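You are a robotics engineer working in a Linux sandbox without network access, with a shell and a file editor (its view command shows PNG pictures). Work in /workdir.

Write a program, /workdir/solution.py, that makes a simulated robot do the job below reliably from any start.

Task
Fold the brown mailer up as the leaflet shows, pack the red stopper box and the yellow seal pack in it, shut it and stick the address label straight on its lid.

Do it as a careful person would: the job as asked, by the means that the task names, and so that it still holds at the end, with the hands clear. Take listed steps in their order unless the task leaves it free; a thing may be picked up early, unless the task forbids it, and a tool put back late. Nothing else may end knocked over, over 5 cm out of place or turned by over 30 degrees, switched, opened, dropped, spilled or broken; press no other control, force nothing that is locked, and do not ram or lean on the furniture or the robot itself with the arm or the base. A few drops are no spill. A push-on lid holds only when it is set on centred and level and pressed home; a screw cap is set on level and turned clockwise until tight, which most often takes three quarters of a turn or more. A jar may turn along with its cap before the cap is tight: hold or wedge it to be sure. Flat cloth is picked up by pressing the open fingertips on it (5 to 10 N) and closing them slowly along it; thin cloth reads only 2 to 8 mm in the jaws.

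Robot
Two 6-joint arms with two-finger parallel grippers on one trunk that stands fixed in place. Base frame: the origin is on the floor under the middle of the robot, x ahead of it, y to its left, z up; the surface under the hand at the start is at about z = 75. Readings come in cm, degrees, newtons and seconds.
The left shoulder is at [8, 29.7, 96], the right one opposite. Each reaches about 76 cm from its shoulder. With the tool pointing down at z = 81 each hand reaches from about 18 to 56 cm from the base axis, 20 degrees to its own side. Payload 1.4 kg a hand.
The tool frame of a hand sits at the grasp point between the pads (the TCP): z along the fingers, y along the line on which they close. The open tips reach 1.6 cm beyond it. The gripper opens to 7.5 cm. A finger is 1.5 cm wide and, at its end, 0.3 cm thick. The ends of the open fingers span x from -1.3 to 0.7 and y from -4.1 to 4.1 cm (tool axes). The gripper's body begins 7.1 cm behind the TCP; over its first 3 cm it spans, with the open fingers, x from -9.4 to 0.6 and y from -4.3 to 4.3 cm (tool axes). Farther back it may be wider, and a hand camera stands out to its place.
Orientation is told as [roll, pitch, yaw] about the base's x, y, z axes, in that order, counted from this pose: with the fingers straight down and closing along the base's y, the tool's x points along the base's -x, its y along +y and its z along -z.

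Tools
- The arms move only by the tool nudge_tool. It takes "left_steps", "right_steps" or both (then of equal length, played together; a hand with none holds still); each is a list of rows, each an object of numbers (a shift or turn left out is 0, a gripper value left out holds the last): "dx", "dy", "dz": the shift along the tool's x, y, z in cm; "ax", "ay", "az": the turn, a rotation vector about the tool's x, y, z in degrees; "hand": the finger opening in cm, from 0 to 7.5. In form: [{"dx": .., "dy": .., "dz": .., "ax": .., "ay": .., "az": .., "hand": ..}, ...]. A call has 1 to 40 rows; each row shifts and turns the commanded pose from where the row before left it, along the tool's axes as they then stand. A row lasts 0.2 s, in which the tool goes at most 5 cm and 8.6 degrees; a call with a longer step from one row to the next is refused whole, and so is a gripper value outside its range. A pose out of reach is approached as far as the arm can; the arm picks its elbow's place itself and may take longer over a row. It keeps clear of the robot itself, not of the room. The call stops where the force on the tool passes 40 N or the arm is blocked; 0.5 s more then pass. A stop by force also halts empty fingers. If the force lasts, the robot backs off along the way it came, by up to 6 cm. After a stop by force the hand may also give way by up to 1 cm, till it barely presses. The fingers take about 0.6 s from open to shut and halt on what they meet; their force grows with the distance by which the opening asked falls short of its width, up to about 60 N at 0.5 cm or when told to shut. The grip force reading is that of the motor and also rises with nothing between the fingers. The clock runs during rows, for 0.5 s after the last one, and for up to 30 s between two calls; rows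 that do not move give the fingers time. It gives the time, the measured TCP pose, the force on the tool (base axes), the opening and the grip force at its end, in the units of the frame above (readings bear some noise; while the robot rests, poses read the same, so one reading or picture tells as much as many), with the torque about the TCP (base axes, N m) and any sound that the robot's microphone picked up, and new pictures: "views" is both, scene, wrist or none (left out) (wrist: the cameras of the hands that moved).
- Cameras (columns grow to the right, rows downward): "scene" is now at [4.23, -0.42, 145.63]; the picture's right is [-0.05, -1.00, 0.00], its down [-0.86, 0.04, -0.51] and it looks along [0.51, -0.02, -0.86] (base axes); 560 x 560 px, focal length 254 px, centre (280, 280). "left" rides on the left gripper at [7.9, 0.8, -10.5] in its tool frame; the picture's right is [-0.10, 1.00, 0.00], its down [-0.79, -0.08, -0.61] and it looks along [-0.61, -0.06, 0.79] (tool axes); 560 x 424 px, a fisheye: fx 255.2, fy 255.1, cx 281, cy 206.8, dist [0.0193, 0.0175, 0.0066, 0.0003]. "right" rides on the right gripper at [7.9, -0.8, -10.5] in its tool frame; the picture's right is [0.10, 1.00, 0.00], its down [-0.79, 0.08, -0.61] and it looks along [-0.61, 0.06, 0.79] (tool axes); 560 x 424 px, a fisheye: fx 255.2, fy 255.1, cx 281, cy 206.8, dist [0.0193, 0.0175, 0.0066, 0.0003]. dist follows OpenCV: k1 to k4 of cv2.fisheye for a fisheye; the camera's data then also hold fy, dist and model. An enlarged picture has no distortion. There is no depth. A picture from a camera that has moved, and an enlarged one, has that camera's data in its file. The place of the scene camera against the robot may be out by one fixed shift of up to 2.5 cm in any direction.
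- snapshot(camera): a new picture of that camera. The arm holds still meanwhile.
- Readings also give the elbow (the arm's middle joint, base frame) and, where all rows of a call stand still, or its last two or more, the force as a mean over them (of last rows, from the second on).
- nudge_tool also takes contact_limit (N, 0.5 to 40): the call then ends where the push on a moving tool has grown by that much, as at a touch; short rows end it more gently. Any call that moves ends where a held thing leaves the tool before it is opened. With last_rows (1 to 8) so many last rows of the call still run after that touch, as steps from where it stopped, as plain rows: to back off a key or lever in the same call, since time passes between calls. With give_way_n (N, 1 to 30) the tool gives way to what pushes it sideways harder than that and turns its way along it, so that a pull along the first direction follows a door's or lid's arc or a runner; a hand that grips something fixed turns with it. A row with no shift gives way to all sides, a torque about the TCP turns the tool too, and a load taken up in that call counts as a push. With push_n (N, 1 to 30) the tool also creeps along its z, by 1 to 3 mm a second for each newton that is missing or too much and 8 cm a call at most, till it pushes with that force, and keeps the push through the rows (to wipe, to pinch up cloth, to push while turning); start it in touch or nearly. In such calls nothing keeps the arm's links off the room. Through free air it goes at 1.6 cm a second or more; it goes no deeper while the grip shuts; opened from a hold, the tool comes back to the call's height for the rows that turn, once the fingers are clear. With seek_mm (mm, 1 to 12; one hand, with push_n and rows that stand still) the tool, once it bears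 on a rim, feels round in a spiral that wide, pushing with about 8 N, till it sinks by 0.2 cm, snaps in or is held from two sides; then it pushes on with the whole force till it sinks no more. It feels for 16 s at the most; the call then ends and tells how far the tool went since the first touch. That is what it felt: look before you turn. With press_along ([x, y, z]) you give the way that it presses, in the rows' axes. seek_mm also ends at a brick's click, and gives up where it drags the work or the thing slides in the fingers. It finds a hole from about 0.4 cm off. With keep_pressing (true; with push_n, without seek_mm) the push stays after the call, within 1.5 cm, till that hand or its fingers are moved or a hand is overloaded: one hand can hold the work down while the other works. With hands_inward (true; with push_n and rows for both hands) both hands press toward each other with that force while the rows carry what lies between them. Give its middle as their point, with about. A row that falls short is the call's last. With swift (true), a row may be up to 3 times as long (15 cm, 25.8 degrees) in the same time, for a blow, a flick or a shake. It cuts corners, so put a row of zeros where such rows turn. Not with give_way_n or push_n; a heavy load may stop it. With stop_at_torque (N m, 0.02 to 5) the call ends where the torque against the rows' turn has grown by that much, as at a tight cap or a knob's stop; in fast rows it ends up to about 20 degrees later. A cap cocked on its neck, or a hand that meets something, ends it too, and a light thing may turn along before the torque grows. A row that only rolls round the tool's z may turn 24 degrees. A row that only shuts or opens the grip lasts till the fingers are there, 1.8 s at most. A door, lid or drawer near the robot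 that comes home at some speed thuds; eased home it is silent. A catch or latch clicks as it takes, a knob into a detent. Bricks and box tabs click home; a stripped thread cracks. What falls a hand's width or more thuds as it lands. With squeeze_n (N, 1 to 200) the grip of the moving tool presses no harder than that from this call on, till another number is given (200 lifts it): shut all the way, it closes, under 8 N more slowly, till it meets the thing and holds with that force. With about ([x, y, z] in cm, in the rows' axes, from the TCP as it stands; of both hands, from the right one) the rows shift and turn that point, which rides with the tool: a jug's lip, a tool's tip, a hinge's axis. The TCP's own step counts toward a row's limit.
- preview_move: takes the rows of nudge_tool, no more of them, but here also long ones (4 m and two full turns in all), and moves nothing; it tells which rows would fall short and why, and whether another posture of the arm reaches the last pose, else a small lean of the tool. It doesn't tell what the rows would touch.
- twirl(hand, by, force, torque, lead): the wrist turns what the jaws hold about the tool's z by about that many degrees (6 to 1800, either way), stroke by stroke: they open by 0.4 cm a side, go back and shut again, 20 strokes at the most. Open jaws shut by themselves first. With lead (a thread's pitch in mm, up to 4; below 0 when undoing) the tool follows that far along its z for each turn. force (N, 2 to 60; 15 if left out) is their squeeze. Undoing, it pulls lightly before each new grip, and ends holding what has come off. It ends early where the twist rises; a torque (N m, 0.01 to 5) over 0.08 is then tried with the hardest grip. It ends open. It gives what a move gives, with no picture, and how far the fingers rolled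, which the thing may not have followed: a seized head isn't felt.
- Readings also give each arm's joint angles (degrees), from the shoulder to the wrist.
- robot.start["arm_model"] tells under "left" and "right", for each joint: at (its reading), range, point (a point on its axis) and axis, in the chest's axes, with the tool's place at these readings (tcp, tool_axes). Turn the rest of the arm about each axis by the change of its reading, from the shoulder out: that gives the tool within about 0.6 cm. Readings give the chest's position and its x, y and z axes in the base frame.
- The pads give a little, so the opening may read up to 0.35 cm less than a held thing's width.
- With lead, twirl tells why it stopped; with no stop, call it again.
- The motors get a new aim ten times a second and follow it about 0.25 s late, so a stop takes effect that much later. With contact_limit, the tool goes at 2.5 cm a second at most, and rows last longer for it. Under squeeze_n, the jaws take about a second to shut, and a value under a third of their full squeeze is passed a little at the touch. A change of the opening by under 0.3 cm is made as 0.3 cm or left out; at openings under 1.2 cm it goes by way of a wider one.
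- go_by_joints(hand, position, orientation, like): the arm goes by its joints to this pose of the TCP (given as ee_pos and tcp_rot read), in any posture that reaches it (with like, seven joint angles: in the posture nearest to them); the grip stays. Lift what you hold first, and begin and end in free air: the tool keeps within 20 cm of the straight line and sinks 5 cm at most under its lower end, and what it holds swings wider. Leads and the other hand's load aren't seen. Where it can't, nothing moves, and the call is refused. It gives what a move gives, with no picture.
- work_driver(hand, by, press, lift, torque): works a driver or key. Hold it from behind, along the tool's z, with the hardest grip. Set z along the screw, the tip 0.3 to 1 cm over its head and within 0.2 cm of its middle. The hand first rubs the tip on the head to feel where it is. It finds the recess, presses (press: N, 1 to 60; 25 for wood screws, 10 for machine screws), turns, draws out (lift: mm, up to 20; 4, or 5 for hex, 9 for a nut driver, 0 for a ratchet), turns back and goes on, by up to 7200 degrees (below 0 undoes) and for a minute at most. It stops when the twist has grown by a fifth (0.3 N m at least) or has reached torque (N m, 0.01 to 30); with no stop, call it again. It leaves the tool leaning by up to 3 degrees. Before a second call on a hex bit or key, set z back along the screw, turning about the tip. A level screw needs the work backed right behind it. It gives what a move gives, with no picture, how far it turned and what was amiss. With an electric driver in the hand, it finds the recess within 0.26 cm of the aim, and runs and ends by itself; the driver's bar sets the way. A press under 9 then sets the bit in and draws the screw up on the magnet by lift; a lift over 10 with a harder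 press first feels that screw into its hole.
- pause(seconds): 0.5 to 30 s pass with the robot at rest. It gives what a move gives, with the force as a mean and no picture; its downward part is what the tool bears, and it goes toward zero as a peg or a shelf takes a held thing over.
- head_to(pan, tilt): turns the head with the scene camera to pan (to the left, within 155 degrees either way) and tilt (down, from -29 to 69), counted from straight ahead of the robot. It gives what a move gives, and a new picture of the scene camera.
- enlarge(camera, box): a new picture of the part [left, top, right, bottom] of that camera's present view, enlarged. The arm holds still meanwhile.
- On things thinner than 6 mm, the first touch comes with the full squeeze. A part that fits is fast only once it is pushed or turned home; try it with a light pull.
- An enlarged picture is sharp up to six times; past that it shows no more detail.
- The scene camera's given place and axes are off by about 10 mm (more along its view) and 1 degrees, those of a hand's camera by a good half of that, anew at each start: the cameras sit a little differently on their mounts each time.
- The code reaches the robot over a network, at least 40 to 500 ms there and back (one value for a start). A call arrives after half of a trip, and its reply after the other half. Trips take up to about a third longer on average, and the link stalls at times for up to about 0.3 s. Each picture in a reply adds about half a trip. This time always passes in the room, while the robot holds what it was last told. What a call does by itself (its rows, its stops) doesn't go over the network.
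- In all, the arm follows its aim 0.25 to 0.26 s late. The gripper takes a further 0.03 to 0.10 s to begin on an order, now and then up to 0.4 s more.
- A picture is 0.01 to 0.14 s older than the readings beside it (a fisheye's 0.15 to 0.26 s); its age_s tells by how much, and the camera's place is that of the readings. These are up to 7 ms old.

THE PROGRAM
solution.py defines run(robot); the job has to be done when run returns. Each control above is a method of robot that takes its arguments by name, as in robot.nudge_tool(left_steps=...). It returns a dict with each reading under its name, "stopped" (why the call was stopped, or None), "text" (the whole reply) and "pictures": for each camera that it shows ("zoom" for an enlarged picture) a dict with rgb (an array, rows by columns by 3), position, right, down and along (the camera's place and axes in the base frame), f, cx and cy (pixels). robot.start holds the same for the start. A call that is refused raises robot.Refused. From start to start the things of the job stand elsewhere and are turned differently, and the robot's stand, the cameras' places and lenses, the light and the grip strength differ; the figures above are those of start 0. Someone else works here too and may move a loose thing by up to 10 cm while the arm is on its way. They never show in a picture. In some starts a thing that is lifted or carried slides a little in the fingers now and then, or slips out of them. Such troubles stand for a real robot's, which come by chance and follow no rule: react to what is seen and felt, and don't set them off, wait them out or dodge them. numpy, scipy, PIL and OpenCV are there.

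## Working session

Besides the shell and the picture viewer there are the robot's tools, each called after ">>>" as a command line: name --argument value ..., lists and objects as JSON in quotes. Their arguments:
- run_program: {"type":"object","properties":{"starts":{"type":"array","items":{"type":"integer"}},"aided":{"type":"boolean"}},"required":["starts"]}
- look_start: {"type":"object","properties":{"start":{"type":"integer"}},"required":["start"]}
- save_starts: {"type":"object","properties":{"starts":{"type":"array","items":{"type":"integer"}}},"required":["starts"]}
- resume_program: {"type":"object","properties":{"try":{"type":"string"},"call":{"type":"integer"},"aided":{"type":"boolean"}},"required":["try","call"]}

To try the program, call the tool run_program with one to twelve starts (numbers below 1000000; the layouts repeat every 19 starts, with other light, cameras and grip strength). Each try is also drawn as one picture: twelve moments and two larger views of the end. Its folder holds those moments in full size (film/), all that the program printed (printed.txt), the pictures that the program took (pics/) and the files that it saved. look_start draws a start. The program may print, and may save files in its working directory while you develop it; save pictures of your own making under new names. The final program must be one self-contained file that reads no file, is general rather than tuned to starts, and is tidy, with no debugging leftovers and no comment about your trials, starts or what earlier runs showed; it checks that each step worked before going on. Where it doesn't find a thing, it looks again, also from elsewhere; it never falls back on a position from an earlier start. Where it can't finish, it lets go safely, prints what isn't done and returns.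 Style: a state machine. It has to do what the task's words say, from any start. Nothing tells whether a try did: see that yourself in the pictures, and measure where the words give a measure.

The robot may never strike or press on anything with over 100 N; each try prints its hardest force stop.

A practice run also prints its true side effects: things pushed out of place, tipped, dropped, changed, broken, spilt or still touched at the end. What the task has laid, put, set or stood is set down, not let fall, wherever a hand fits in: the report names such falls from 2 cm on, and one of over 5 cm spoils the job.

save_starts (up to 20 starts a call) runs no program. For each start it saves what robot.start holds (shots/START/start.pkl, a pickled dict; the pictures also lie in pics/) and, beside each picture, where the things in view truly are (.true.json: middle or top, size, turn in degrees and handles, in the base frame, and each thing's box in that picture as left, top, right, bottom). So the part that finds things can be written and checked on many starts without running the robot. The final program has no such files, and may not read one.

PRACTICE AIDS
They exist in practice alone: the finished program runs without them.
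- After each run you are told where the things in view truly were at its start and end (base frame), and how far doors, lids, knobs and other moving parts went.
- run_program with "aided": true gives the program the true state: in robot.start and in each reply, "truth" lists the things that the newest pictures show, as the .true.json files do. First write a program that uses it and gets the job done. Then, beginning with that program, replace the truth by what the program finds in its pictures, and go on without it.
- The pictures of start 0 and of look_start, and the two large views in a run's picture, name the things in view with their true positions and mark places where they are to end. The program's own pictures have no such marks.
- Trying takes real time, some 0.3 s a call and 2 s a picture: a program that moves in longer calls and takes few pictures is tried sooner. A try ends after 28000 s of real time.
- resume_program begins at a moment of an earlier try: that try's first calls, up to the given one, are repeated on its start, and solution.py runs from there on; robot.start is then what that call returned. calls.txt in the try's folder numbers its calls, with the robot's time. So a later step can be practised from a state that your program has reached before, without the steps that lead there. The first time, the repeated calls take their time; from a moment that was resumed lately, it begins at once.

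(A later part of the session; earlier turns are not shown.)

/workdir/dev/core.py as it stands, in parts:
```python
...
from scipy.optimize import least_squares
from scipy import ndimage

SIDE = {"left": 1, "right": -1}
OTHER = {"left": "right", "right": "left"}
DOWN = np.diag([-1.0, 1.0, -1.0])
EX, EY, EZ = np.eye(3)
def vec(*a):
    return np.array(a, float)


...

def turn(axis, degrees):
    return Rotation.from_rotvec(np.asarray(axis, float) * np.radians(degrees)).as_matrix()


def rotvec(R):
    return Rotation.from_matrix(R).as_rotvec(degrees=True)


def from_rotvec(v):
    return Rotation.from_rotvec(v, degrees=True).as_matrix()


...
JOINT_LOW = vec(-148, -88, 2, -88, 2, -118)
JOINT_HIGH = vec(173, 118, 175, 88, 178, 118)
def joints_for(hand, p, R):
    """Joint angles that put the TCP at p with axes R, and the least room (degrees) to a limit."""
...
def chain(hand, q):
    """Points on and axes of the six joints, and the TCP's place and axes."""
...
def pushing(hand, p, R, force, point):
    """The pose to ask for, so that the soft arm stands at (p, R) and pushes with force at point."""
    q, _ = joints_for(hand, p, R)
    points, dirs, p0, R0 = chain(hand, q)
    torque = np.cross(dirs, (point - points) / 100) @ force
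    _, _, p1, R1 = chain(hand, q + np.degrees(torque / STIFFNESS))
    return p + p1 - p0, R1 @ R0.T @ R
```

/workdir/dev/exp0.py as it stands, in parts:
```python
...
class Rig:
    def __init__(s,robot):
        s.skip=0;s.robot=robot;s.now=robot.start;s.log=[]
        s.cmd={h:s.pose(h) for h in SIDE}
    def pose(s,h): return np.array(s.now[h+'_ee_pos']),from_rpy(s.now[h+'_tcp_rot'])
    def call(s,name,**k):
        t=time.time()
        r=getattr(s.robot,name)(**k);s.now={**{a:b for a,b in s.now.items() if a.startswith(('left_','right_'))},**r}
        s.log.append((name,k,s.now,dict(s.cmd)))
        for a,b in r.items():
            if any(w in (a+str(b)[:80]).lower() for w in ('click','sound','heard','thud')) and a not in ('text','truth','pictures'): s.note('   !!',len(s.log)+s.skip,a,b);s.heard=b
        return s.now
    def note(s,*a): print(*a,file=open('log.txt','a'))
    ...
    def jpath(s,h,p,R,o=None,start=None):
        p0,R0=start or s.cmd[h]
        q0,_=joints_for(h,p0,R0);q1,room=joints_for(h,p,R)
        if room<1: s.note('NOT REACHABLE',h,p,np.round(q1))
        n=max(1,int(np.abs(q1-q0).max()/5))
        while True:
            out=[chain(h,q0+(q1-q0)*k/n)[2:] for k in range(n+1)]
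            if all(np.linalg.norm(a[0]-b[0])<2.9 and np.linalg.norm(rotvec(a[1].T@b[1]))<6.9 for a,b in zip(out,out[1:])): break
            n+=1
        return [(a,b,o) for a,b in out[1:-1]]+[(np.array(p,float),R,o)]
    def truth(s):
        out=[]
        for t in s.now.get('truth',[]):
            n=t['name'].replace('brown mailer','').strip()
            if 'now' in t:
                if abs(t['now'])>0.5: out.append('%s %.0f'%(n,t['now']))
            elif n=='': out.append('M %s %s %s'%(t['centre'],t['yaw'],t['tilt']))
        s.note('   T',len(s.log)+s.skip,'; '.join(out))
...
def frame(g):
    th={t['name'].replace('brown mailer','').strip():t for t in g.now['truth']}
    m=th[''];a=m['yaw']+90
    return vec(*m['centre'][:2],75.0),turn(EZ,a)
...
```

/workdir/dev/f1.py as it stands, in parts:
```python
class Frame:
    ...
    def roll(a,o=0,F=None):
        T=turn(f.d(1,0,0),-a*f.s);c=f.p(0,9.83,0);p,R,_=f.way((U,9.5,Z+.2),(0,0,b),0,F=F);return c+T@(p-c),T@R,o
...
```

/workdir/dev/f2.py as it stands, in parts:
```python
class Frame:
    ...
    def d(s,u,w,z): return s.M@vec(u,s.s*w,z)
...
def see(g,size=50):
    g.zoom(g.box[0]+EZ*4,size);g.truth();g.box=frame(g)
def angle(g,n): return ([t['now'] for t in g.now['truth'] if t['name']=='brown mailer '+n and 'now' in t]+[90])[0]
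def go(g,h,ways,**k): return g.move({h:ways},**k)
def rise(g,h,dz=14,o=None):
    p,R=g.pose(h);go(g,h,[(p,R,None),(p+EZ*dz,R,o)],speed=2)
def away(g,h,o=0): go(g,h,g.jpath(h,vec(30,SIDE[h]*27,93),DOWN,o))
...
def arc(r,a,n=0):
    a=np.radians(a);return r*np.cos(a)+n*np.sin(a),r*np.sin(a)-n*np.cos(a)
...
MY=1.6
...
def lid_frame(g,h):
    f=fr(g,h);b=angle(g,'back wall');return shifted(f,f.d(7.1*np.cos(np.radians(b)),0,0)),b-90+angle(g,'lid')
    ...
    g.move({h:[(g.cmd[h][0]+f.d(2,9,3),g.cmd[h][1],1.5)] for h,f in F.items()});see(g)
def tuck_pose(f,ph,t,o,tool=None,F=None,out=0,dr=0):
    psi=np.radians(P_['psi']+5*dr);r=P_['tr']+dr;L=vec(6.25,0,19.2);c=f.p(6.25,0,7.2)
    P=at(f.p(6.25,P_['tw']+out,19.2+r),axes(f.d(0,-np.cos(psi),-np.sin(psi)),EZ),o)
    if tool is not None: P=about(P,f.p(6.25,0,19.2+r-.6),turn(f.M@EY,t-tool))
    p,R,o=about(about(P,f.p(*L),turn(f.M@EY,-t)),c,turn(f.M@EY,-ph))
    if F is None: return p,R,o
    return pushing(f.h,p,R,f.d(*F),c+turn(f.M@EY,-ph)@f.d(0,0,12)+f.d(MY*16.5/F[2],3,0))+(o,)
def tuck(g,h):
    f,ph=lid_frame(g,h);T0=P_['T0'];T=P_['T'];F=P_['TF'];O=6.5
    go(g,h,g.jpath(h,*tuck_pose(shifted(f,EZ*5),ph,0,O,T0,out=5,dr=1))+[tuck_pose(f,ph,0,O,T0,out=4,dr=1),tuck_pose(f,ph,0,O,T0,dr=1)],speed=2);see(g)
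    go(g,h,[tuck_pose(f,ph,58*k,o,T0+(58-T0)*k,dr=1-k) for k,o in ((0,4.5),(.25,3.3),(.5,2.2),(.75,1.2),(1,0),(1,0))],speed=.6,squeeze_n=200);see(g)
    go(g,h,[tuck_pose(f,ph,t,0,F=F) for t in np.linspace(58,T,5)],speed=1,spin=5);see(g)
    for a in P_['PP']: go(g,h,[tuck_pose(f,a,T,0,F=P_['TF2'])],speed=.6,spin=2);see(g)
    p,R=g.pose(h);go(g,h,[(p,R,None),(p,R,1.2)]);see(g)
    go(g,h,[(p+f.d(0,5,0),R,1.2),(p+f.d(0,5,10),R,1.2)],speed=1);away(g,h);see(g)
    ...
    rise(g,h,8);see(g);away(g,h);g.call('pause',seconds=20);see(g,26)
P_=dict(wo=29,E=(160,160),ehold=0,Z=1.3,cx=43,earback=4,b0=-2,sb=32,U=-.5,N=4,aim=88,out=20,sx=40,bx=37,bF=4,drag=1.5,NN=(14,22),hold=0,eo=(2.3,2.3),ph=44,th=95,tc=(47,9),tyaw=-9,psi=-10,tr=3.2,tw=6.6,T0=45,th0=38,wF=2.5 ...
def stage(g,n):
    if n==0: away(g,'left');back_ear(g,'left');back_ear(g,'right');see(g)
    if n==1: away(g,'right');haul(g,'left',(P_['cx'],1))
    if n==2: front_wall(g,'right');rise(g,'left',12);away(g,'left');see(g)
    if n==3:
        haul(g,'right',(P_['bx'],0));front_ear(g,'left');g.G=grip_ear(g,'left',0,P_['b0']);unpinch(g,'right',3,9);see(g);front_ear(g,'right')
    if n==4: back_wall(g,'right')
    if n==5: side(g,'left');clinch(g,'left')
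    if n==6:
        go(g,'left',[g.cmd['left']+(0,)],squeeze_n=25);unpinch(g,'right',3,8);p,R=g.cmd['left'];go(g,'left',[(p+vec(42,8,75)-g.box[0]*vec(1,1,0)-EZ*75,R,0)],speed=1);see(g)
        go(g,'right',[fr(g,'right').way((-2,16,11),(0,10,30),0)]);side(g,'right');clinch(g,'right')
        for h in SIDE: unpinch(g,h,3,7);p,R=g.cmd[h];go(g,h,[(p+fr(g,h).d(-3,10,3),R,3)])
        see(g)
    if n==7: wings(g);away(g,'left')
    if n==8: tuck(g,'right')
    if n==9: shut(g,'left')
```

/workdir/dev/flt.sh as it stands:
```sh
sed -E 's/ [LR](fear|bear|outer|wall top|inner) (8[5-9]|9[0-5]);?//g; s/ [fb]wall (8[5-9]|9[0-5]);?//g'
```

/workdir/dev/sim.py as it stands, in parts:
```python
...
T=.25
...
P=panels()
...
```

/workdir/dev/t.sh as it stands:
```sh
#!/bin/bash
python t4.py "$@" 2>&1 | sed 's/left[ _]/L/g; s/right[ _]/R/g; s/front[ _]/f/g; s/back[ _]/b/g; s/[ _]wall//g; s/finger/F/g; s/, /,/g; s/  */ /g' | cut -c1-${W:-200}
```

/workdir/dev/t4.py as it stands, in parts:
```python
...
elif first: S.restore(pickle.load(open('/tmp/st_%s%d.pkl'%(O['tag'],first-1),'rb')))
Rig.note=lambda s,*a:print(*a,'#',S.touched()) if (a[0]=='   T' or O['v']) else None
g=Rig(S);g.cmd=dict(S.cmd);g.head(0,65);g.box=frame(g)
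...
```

View /tmp/a.png

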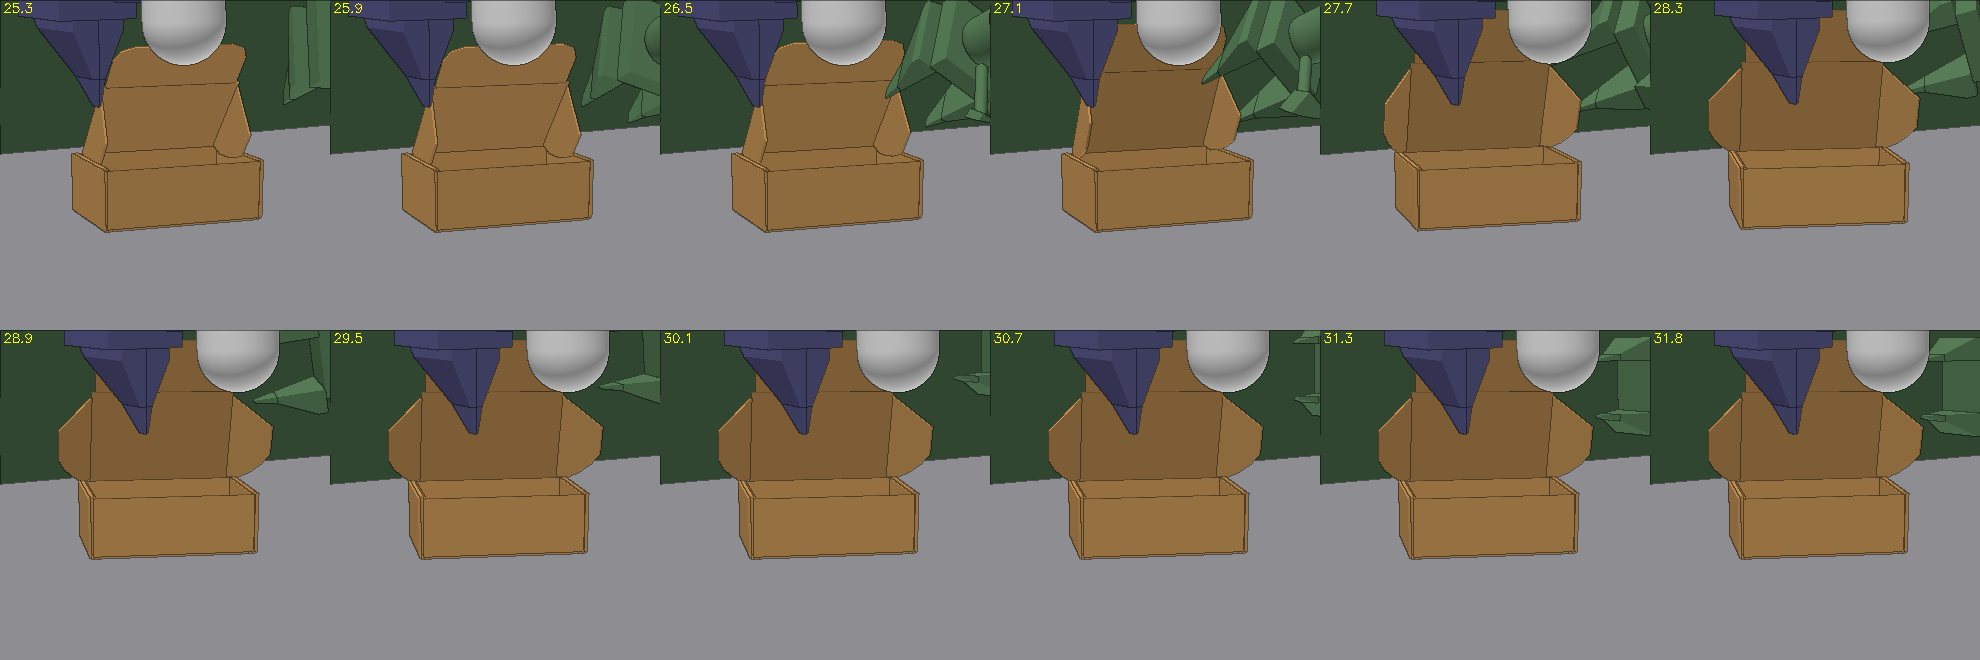

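```bash
cd /workdir/dev && cat > geom.py <<'E'


TABLE = 75.0
CARD = 0.25
TIP = vec(0, 0, 1.6)


def rectangle(u0, u1, v0, v1):
    return [(u0, v0), (u1, v0), (u1, v1), (u0, v1)]


def cut_out():
    """The blank's panels: parent, a point on the crease, its axis and the outline (u to the lid, v to the left)."""
    tuck = [(25.24, 8.25), (29.6, 8.25), (31.15, 7.6), (31.8, 6.05)]
    ear = [(6.45, 9.48), (6.45, 14.75), (6.8, 15.1), (11.4, 15.1), (12.8, 12.65), (13, 9.48)]
    wing = [(13.5, 8.7), (14.1, 10.7), (15.3, 12.2), (16.9, 13.7), (18.6, 14.85), (22.4, 14.85), (24.55, 8.7)]
    panels = {
        "base": (None, (0, 0), EX, rectangle(-6.15, 6.15, -9.83, 9.83)),
        "front wall": ("base", (-6.15, 0), EY, rectangle(-13.15, -6.15, -9.48, 9.48)),
        "back wall": ("base", (6.15, 0), -EY, rectangle(6.15, 13.23, -9.48, 9.48)),
        "lid": ("back wall", (13.23, 0), -EY, rectangle(13.23, 25.24, -8.7, 8.7)),
        "tuck flap": ("lid", (25.24, 0), -EY, tuck + [(u, -v) for u, v in tuck[::-1]]),
    }
    for hand, s in SIDE.items():
        for name, parent, v0, outline in (
                ("front ear", "front wall", 9.48, [(-u, v) for u, v in ear]),
                ("back ear", "back wall", 9.48, ear),
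                ("lid wing", "lid", 8.7, wing),
                ("outer wall", "base", 9.83, rectangle(-6.27, 6.27, 9.83, 16.92)),
                ("wall top", hand + " outer wall", 16.92, rectangle(-5.85, 5.85, 16.92, 17.6)),
                ("inner wall", hand + " wall top", 17.6, [(-5.85, 17.6), (5.85, 17.6), (5.55, 24.35), (-5.55, 24.35)])):
            panels[f"{hand} {name}"] = (parent, (0, s * v0), s * EX, [(u, s * v) for u, v in outline])
    return {name: (parent, vec(*point, 0), axis, np.c_[outline, np.zeros(len(outline))])
            for name, (parent, point, axis, outline) in panels.items()}


PANELS = cut_out()


def fill(outline, step=1.2):
    """Points all over a flat outline."""
    low, high = outline.min(0), outline.max(0)
    grid = [(u, v, 0) for u in np.arange(low[0], high[0], step) for v in np.arange(low[1], high[1], step)]
    shape = outline[:, :2].astype(np.float32)
    inside = [p for p in grid if cv2.pointPolygonTest(shape, (float(p[0]), float(p[1])), False) > 0]
    rim = [np.linspace(a, b, int(np.linalg.norm(b - a) / step) + 2) for a, b in zip(outline, np.roll(outline, -1, 0))]
    return np.vstack([np.reshape(inside, (-1, 3))] + rim)


FILLED = {name: fill(panel[3]) for name, panel in PANELS.items()}


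def placements(origin, M, angles):
    """For each panel, the turn and shift that take it from the flat blank into the room."""
    placed = {"base": (M, origin + M[:, 2] * CARD / 2)}
    for name, (parent, point, axis, _) in list(PANELS.items())[1:]:
        R, t = placed[parent]
        bend = turn(axis, angles.get(name, 0))
        placed[name] = (R @ bend, t + R @ (point - bend @ point))
    return placed


def block_points(centre, yaw, size):
    """Points on the top and the sides of a block that stands on the table."""
    a, b, height = size
    top = fill(np.c_[rectangle(-a / 2, a / 2, -b / 2, b / 2), np.zeros(4)], 1.5)
    rim = top[(np.abs(top[:, 0]) > a / 2 - 0.01) | (np.abs(top[:, 1]) > b / 2 - 0.01)]
    points = np.vstack([top + EZ * height] + [rim + EZ * z for z in np.arange(1, height - 0.5, 1.5)])
    return points @ turn(EZ, yaw).T + vec(*centre[:2], TABLE)


def hand_balls(opening):
    """Balls (x, y, z, radius in tool axes) that cover the fingers, the body and the camera."""
    balls = []
    for s in (1, -1):
        for z, thick in ((1.2, 0.3), (0, 0.6), (-1.5, 0.9), (-3.2, 1.6), (-5, 2.4), (-7, 2.8)):
            radius = max(0.5, thick / 2)
            for x in np.linspace(0.6 - radius, z - 2.2 + radius, int((2.8 - z) / (1.6 * radius)) + 1):
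                balls.append((x, s * (opening + thick) / 2, z, radius))
    balls += [(x, y, -9, 1.9) for x in np.linspace(-7.8, -1, 4) for y in (-2.8, 0, 2.8)]
    balls += [(-4.4, 0, z, 3.3) for z in (-12, -15)]
    balls += [(2, 0, -11, 1), (4, 0, -11, 1), (6, 0, -11, 1), (8.6, 0, -11.3, 2.7)]
    return np.array(balls)


def arm_balls(hand, q, opening):
    """Centres and radii of balls that cover the hand, the wrist and the arm, in this order."""
    points, _, p, R = chain(hand, q)
    balls = hand_balls(opening)
    links = [np.linspace(points[5], points[3], 3), np.linspace(points[3], points[2], 7)[1:],
             np.linspace(points[2], points[1], 7)[1:]]
    centres = np.vstack([p + balls[:, :3] @ R.T] + links)
    return centres, np.r_[balls[:, 3], [3.8] * 3, [3.7] * 12]


def own_room(centres, radii, hand):
    """How far an arm's balls keep from the robot's deck, its shoulder and its own upper arm."""
    moving, size = centres[:-6], radii[:-6]
    dx, dz = moving[:, 0] - 13.5, moving[:, 2] - 84
    deck = np.hypot(np.maximum(dx, 0), np.maximum(dz, 0)) + np.minimum(np.maximum(dx, dz), 0) - size
    fixed = np.vstack([centres[-6:], vec(6, 30 * SIDE[hand], 88)])
    arm = cdist(moving[:-6], fixed).min(1) - size[:-6] - 3.7
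    return min(deck.min() - 2.5, arm.min() - 1)


class Obstacles:
    """What one arm has to keep clear of."""

    def __init__(self, hand, points, other_arm):
        self.hand, self.tree, self.other_arm = hand, cKDTree(points), other_arm

    def room(self, q, opening):
        centres, radii = arm_balls(self.hand, q, opening)
        things = (self.tree.query(centres, distance_upper_bound=12)[0] - radii).min()
        table = (centres[:, 2] - radii).min() - TABLE
        others, sizes = self.other_arm
        arms = (cdist(centres, others) - radii[:, None] - sizes).min() - 1.5
        return min(things, table, arms, own_room(centres, radii, self.hand), 8)

    def route(self, start, goal, opening, want=3.0):
        """Joint angles to pass on the way from start to goal, and by how much the route is too tight."""
        ends = [(q, chain(self.hand, q), self.room(q, opening)) for q in (start, goal)]

        def pinch(a, b, give_up):
            worst = 0
            steps = np.linspace(a, b, int(np.abs(b - a).max() / 4) + 3)
            for q in steps[np.argsort(np.abs(np.linspace(-1, 1, len(steps))))]:
                need = min([want] + [room - 0.3 + np.abs(q - end).max() / 12 for end, _, room in ends])
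                worst = max(worst, need - self.room(q, opening))
                if worst >= give_up:
                    break
            return worst

        best, least = [start, goal], pinch(start, goal, np.inf)
        chance = np.random.default_rng(0)
        for attempt in range(150):
            if least <= 0:
                break
            spread = 4 + attempt / 8
            vias = []
            for _, (_, _, p, R), _ in ends:
                shift = chance.normal(0, spread / 2, 3) + vec(0, SIDE[self.hand] * 0.4, 0.7) * spread
                q, room = joints_for(self.hand, p + shift - R[:, 2] * chance.uniform(0, spread), R)
                if room > 4 and chance.random() < 0.75:
                    vias.append(q)
            if len(vias) < 2 and attempt % 2:
                middle = np.mean([start, goal], 0) + chance.normal(0, 2 * spread, 6)
                vias = [np.clip(middle, JOINT_LOW + 8, JOINT_HIGH - 8)]
            route, worst = [start] + vias + [goal], 0
            for a, b in zip(route, route[1:]):
                worst = max(worst, pinch(a, b, least))
                if worst >= least:
                    break
            else:
                best, least = route, worst
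        return best, least
E
python - <<'E'
s=open('core.py').read()
if 'cKDTree' not in s:
    s=s.replace("from scipy import ndimage\n","from scipy import ndimage\nfrom scipy.spatial import cKDTree\nfrom scipy.spatial.distance import cdist\n")
    s=s.replace('''def turn(axis, degrees):
    return Rotation.from_rotvec(np.asarray(axis, float) * np.radians(degrees)).as_matrix()
''','''def turn(axis, degrees):
    return cv2.Rodrigues(np.asarray(axis, float) * np.radians(degrees))[0]
''')
    open('core.py','w').write(s+open('geom.py').read())
s=open('exp0.py').read()
s=s.replace('''        n=max(1,int(np.abs(q1-q0).max()/5))
        while True:
            out=[chain(h,q0+(q1-q0)*k/n)[2:] for k in range(n+1)]
            if all(np.linalg.norm(a[0]-b[0])<2.9 and np.linalg.norm(rotvec(a[1].T@b[1]))<6.9 for a,b in zip(out,out[1:])): break
            n+=1
        return [(a,b,o) for a,b in out[1:-1]]+[(np.array(p,float),R,o)]
''','''        k=OTHER[h];P=placements(*s.box,s.angles);pts=[FILLED[n]@R_.T+t for n,(R_,t) in P.items()]+s.fixed
        O=Obstacles(h,np.vstack(pts),arm_balls(k,joints_for(k,*s.pose(k))[0],s.now[k+'_opening']))
        t=time.time();route,bad=O.route(q0,q1,s.now[h+'_opening'] if o is None else o);W=[]
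        if bad>0 or len(route)>2: s.note('   route',len(route),round(bad,1),round(time.time()-t,1))
        for q0,q1 in zip(route,route[1:]):
            n=max(1,int(np.abs(q1-q0).max()/5))
            while True:
                out=[chain(h,q0+(q1-q0)*k/n)[2:] for k in range(n+1)]
                if all(np.linalg.norm(a[0]-b[0])<2.9 and np.linalg.norm(rotvec(a[1].T@b[1]))<6.9 for a,b in zip(out,out[1:])): break
                n+=1
            W+=[(a,b,o) for a,b in out[1:]]
        return W[:-1]+[(np.array(p,float),R,o)]
''').replace("s.skip=0;","s.skip=0;s.angles={};s.fixed=[];")
s=s.replace("            if 'now' in t:\n","            if n=='address label' and not s.fixed: s.fixed=[block_points(vec(*t['centre'])+turn(EZ,t['yaw']+90)@EX*4.2,t['yaw'],(12,12,7.5))]\n            if 'now' in t:\n                s.angles[n]=t['now']\n")
open('exp0.py','w').write(s)
s=open('f2.py').read()
s=s.replace("def angle(g,n): return ([t['now'] for t in g.now['truth'] if t['name']=='brown mailer '+n and 'now' in t]+[90])[0]","def angle(g,n): return g.angles.get(n,90)")
open('f2.py','w').write(s)
s=open('t4.py').read().replace("g.box=frame(g)\n","g.box=frame(g);g.truth()\n").replace("if (a[0]=='   T' or O['v'])","if (a[0] in('   T','   route') or O['v'])");open('t4.py','w').write(s)
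E
time W=400 ./t.sh f2.py 8 9 tag=p c='(47,9)' yaw=-9 load=.1 az=60 el=15 size=32 cols=6 | ./flt.sh
```

```text
 T 1 M [47.4,8.9,75.1] -99 0; lid 40; Llid wing 87; Rlid wing 87 # 
== stage 8 t 25
 route 4 0 0.7 # 
 T 4 M [47.4,8.9,75.1] -99 0; lid 37; Llid wing 87; Rlid wing 87 # 
 T 6 M [53.6,11.1,77.5] -84 20; lid 40; tuck flap 37; Llid wing 87; Rlid wing 87 # RFa|tuck_flap 65
 T 8 M [55.1,10.7,79.4] -80 34; lid 40; tuck flap 74; Llid wing 87; Rlid wing 87 # RFa|tuck_flap 63
 T 10 M [56.7,11.0,81.6] -72 56; lid 40; tuck flap 60; Llid wing 87; Rlid wing 87 # RFa|tuck_flap 63
 T 12 M [57.3,10.5,82.3] -67 65; lid 40; tuck flap 56; Llid wing 87; Rlid wing 87 # RFa|tuck_flap 61
 T 14 M [58.8,7.6,82.9] -67 69; lid 40; tuck flap 53; Llid wing 87; Rlid wing 87 # RFa|tuck_flap 61,Rcam|table 12
 T 16 M [59.2,6.2,81.0] -93 63; lid 36; tuck flap 47; Llid wing 86; Rlid wing 87 # Rcam|table 9,RFa|tuck_flap 31
 T 19 M [45.1,-42.6,88.4] -64 96; lid 21; tuck flap 43; Llid wing -23; Rlid wing 52 # Rcam|table 1,RFa|tuck_flap 65,RFb|Rlid_wing 4
== stage 9 t 54
 T 22 M [44.5,-43.3,88.9] -65 97; lid 20; tuck flap 46; Llid wing -9; Rlid wing 63 # RFa|tuck_flap 58,RFb|Rlid_wing 20
 T 24 M [44.5,-43.3,88.9] -65 97; lid 20; tuck flap 46; Llid wing -9; Rlid wing 63 # RFa|tuck_flap 57,RFb|Rlid_wing 14
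real	0m24.608s
user	0m17.041s
sys	0m0.339s
```

```bash
cd /workdir/dev && python - <<'E'
s=open('f2.py').read()
s=s.replace("T0+(58-T0)*k,dr=1-k) for k,o in","T0+(58-T0)*k,dr=1-k,F=F if k else None) for k,o in")
s=s.replace("f.d(MY*16.5/F[2],3,0))","f.d(MY*16.5/F[2],0,0))")
s=s.replace("TF=(1.5,0,-3),TF2=(1,0,-5)","TF=(0,0,-6),TF2=(0,0,-6)").replace("ph=44","ph=49")
open('f2.py','w').write(s)
E
time W=400 ./t.sh f2.py 7 9 tag=p c='(47,9)' yaw=-9 load=.1 az=60 el=15 size=32 cols=6 sl='slice(4,None)' | ./flt.sh | tail -n +6
```

```text
 T 12 M [47.5,8.9,75.1] -99 0; lid 46; Llid wing 87; Rlid wing 87 # LFb|tuck_flap 1,LFa|Llid_wing 28,RFa|Rlid_wing 18
 T 14 M [47.5,8.9,75.1] -99 0; lid 46; Llid wing 87; Rlid wing 87 # 
== stage 8 t 26
 route 4 0 0.5 # 
 T 18 M [47.5,8.9,75.1] -99 0; lid 44; Llid wing 87; Rlid wing 87 # 
 T 20 M [51.1,9.5,78.0] -86 21; lid 63; tuck flap 15; Llid wing 88; Rlid wing 88 # RFa|tuck_flap 67
 T 22 M [57.9,7.2,83.4] -49 78; lid 50; tuck flap 18; Llid wing 87; Rlid wing 87 # RFa|tuck_flap 58,lid|RFa 48
 T 24 M [58.6,7.3,83.8] -16 88; lid 42; tuck flap 20; Llid wing 87; Rlid wing 87 # RFa|tuck_flap 30
 T 26 M [58.6,7.3,85.1] 0 92; lid 41; tuck flap 21; Llid wing 87; Rlid wing 87 # RFa|tuck_flap 39,lid|RFa 14,Rcam|table 11
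 T 28 M [58.3,7.4,86.1] 12 96; lid 40; tuck flap 22; Llid wing 87; Rlid wing 87 # Rcam|table 18,lid|RFa 32,RFa|tuck_flap 57
 T 30 M [59.5,5.5,82.2] -73 79; lid 40; tuck flap 13; Llid wing 87; Rlid wing 87 # Rcam|table 8,RFa|tuck_flap 57,lid|RFa 6
 T 33 M [57.3,-12.5,81.3] -91 89; lid 24; tuck flap 15; Llid wing 47; Rlid wing 48 # lid|RFa 0,RFa|tuck_flap 74
== stage 9 t 55
 T 36 M [57.3,-12.5,81.3] -91 89; lid 24; tuck flap 15; Llid wing 46; Rlid wing 47 # 
 T 38 M [57.3,-12.5,81.3] -91 89; lid 24; tuck flap 15; Llid wing 46; Rlid wing 47 # 
real	0m33.473s
user	0m30.493s
sys	0m0.221s
```

```bash
cd /workdir/dev && W=400 ./t.sh f2.py 8 8 tag=p c='(47,9)' load=.1 az=85 el=12 size=34 cols=6 film=1 sl='slice(42,60)' v=1| ./flt.sh | head -7 | cut -c1-140
```

```text
 T 1 M [47.5,8.9,75.1] -99 0; lid 45; Llid wing 87; Rlid wing 87 # 
== stage 8 t 26
 route 4 0 0.6 # 
3 Rt 35.9 at [40.46 1.62 93.07] err [-0.1 -0.08 0.17] [ 0.1 -0.4 0.2] F [-1.9,-1.2,1.3] o 6.5 room 15 # 
 T 4 M [47.5,8.9,75.1] -99 0; lid 44; Llid wing 87; Rlid wing 87 # 
5 Rt 40.0 at [39.69 1.44 87.84] err [-0.54 0.04 0.77] [ 1. -0.4 2.2] F [-1.2,-0.4,2.0] o 0.1 room 18 # RFa|tuck_flap 60
 T 6 M [51.2,9.3,77.9] -87 20; lid 63; tuck flap 16; Llid wing 88; Rlid wing 88 # 
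```

View /tmp/a.png

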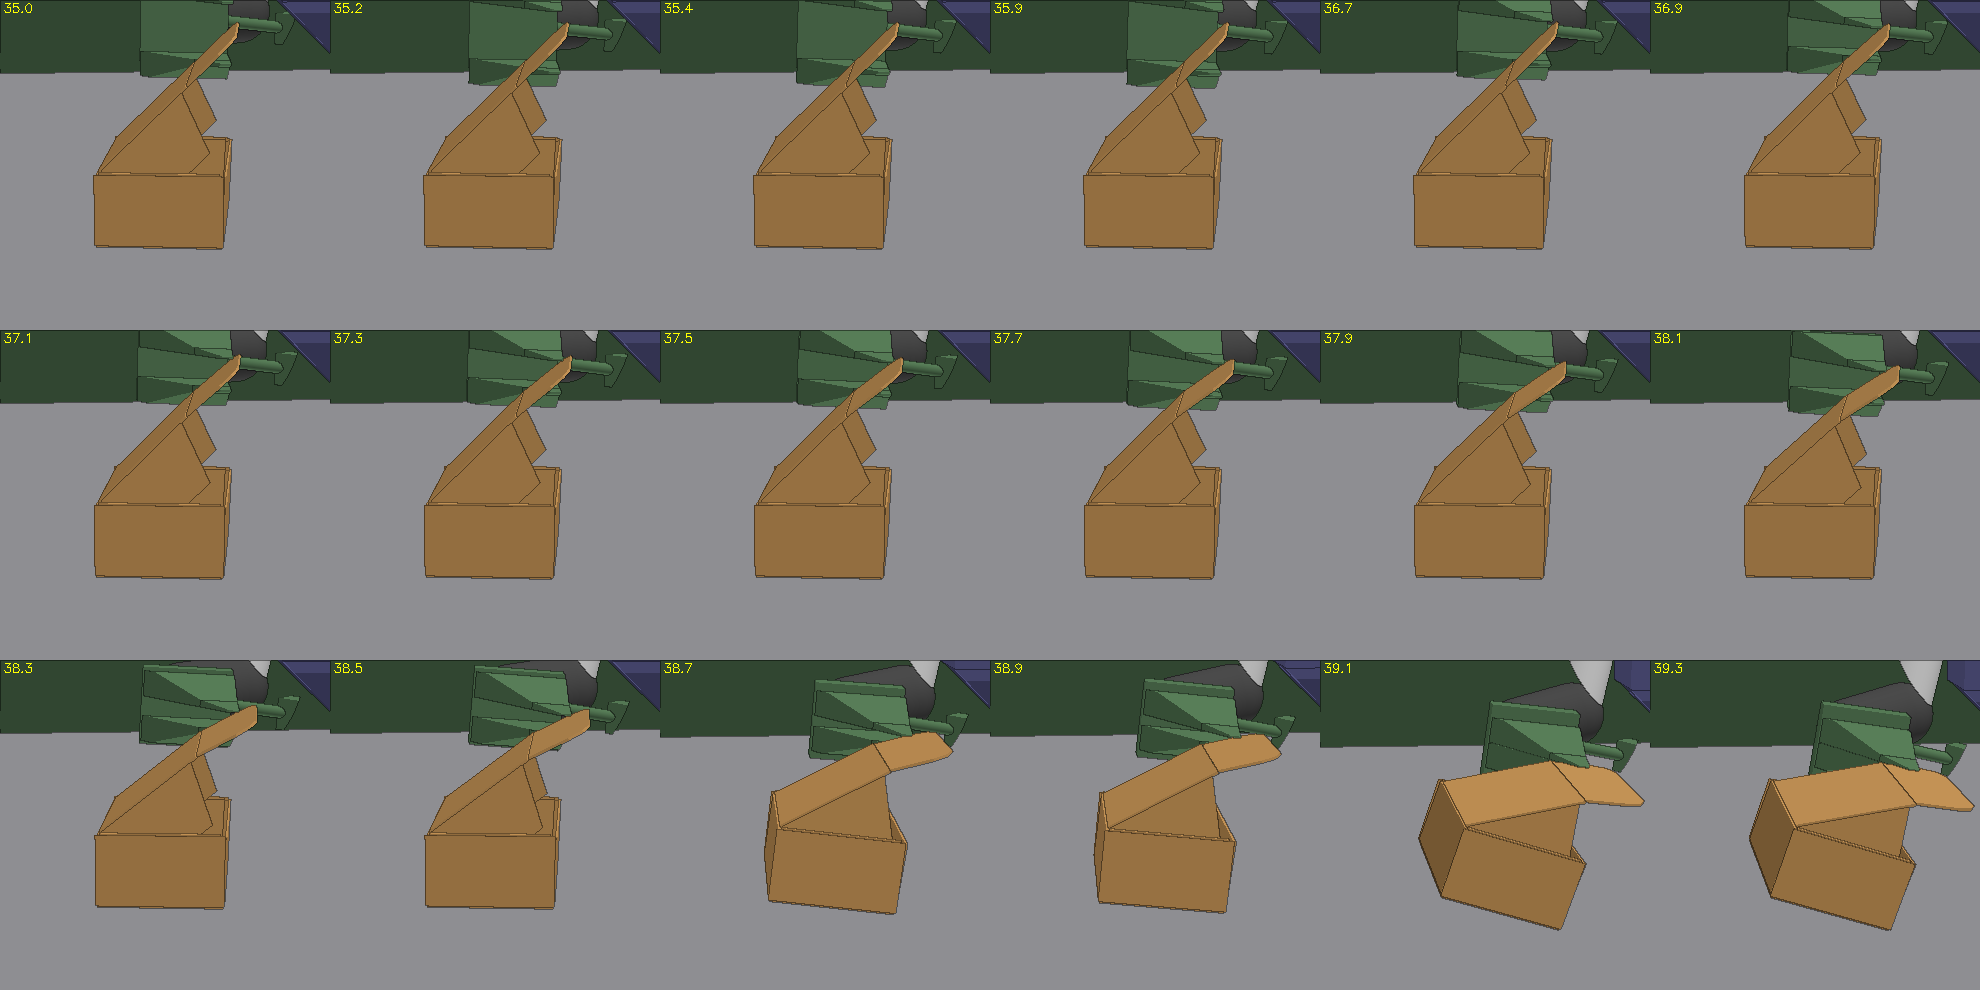

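```bash
cd /workdir/dev && python - <<'E'
s=open('f2.py').read()
a=s.index('def tuck_pose');b=s.index('P_=dict(')
s=s[:a]+'''def e2(a): return vec(-np.sin(np.radians(a)),np.cos(np.radians(a)))
def tuck(g,h):
    f,ph=lid_frame(g,h);t0=angle(g,'tuck flap');K=vec(6.25,7.2)+12*e2(ph);d=P_['ed']
    def way(t,lean,gap=0,F=None):
        E=K+6.56*e2(ph+t)+gap*e2(40);R=f.R(0,0,lean);P=f.p(E[0],0,E[1]);p=P-R@vec(-.6-d,0,1.6-d)
        return (p,R,0) if F is None else pushing(h,p,R,f.d(*F),P)+(0,)
    go(g,h,g.jpath(h,*way(t0,0,3))+[way(t0,0,1)])
    for tt in P_['TT']:
        go(g,h,[way(t,max(0,ph+t-115),F=(P_['H'],0,-P_['V'])) for t in tt],speed=.6);see(g)
    go(g,h,[way(t,max(0,ph+t-115)) for t in (60,40)]+[way(40,0,3)],speed=1.5);see(g)
def shut(g,h):
    f,ph=lid_frame(g,h);t0=angle(g,'tuck flap');d=P_['d'];T=P_['T'];OUT=P_['OUT']
    def way(ph,t,F=None,spin=0,gap=0,o=None):
        L=vec(6.25,7.2)+12*e2(ph)+d*e2(ph+t)-(.15+gap)*e2(ph+t+90)
        return f.way((L[0],0,L[1]),(90,0,spin,OUT),o or 7.5,-1,F)
    def span(ph,t,spin=0): return d*np.sin(np.radians(t))/np.cos(np.radians(90-ph+spin))+.3
    go(g,h,g.jpath(h,*way(ph,t0,gap=4))+[way(ph,t0,gap=1)])
    go(g,h,[way(ph,t,(P_['H2']*k,0,-P_['V2']*k)) for t,k in zip(np.linspace(t0,90,5),(0,.5,1,1,1))],speed=.6);see(g)
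    go(g,h,[way(ph,t,(P_['H2']*k,0,-P_['V2']),o=o) for t,k,o in ((95,1,6),(100,.5,span(ph,100)),(T,0,span(ph,T)))],speed=.4);see(g)
    for a in (ph+6,ph+12,68):
        go(g,h,[way(a,T,(0,0,-P_['V3']),a-ph,o=span(ph,T))],speed=.6,spin=3);see(g)
    p,R=g.pose(h);go(g,h,[(p,R,None),(p+EZ*6,R,7)],speed=1.5);see(g)
    f,ph=lid_frame(g,h);R=(90,OUT,0)
    def on(a,gap=0,F=None): u,z=arc(10,90-a,-gap-.15);return f.way((6.25-u,0,7.2+z),R,0,F=F)
    go(g,h,[on(ph,3),on(ph,1)])
    go(g,h,[on(a,0,(0,0,-6)) for a in np.linspace(ph,90,4)],speed=.6);see(g);go(g,h,[on(90,0,(0,0,-15))],speed=.6);see(g)
    rise(g,h,8);see(g);away(g,h);g.call('pause',seconds=P_['wait']);see(g,26)
'''+s[b:]
s=s.replace("tc=(47,9),tyaw=-9,psi=-10,tr=3.2,tw=6.6,T0=45,","wait=2,ed=2,H=3,V=5,TT=((0,15,30),(45,60),(75,)),d=3.8,OUT=15,H2=3,V2=4,V3=5,").replace("T=108,TF=(0,0,-6),TF2=(0,0,-6),PP=(52,57,62)","T=120").replace("if n==9: shut(g,'left')","if n==9: shut(g,'right')").replace("th0=38","th0=20").replace("wo=29","wo=27")
open('f2.py','w').write(s)
E
time W=400 ./t.sh f2.py 7 9 tag=p c='(43,7)' yaw=0 load=.1 az=90 el=10 size=32 cols=6 sl='slice(4,None)' | ./flt.sh | tail -n +6 | sed -E 's/[LR]lid wing 8[5-9];? ?//g'
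```

```text
 T 12 M [43.4,7.0,75.1] -90 0; lid 46; # LFb|tuck_flap 2,LFa|Llid_wing 18,RFa|Rlid_wing 41,RFb|tuck_flap 0
 T 14 M [43.4,7.0,75.1] -90 0; lid 45; # !GUARD left|link-upper 17
== stage 8 t 28
 route 3 0 1.4 # !GUARD left|link-upper 6
 T 18 M [43.4,7.0,75.1] -90 0; lid 43; # 
 T 20 M [43.4,7.0,75.1] -90 0; lid 50; tuck flap 59; # RFa|tuck_flap 6
 T 22 M [43.4,7.0,75.1] -90 0; lid 50; tuck flap 78; # RFa|tuck_flap 3
 T 24 M [43.4,7.0,75.1] -90 0; lid 50; tuck flap 37; # RFa|tuck_flap 2
== stage 9 t 46
 route 3 0 0.3 # 
 T 27 M [43.4,7.0,75.1] -90 0; lid 49; tuck flap 79; # RFa|tuck_flap 7
 T 29 M [43.9,7.0,75.1] -90 0; lid 50; tuck flap 97; # RFa|tuck_flap 13,lid|RFa 12
 T 31 M [43.9,7.0,75.1] -90 0; lid 55; tuck flap 96; # lid|RFa 12,RFa|tuck_flap 9
 T 33 M [43.9,7.0,75.1] -90 0; lid 61; tuck flap 95; # lid|RFa 13,RFa|tuck_flap 13
 T 35 M [43.9,7.0,75.1] -90 0; lid 66; tuck flap 94; # lid|RFa 13,RFa|tuck_flap 16
 T 37 M [44.0,7.0,75.1] -90 0; lid 65; tuck flap 49; # lid|RFa 11,RFa|tuck_flap 13
 T 40 M [44.0,7.0,75.1] -90 0; lid 85; tuck flap 47; # lid|RFa 7
 T 42 M [44.0,7.0,75.1] -90 0; lid 86; tuck flap 39; # lid|RFa 10
 T 44 M [44.0,7.0,75.1] -90 0; lid 86; tuck flap 48; # lid|RFa 10
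 T 47 M [44.0,7.0,75.1] -90 0; lid 85; tuck flap 49; # 
real	0m45.046s
user	0m38.960s
sys	0m0.302s
```

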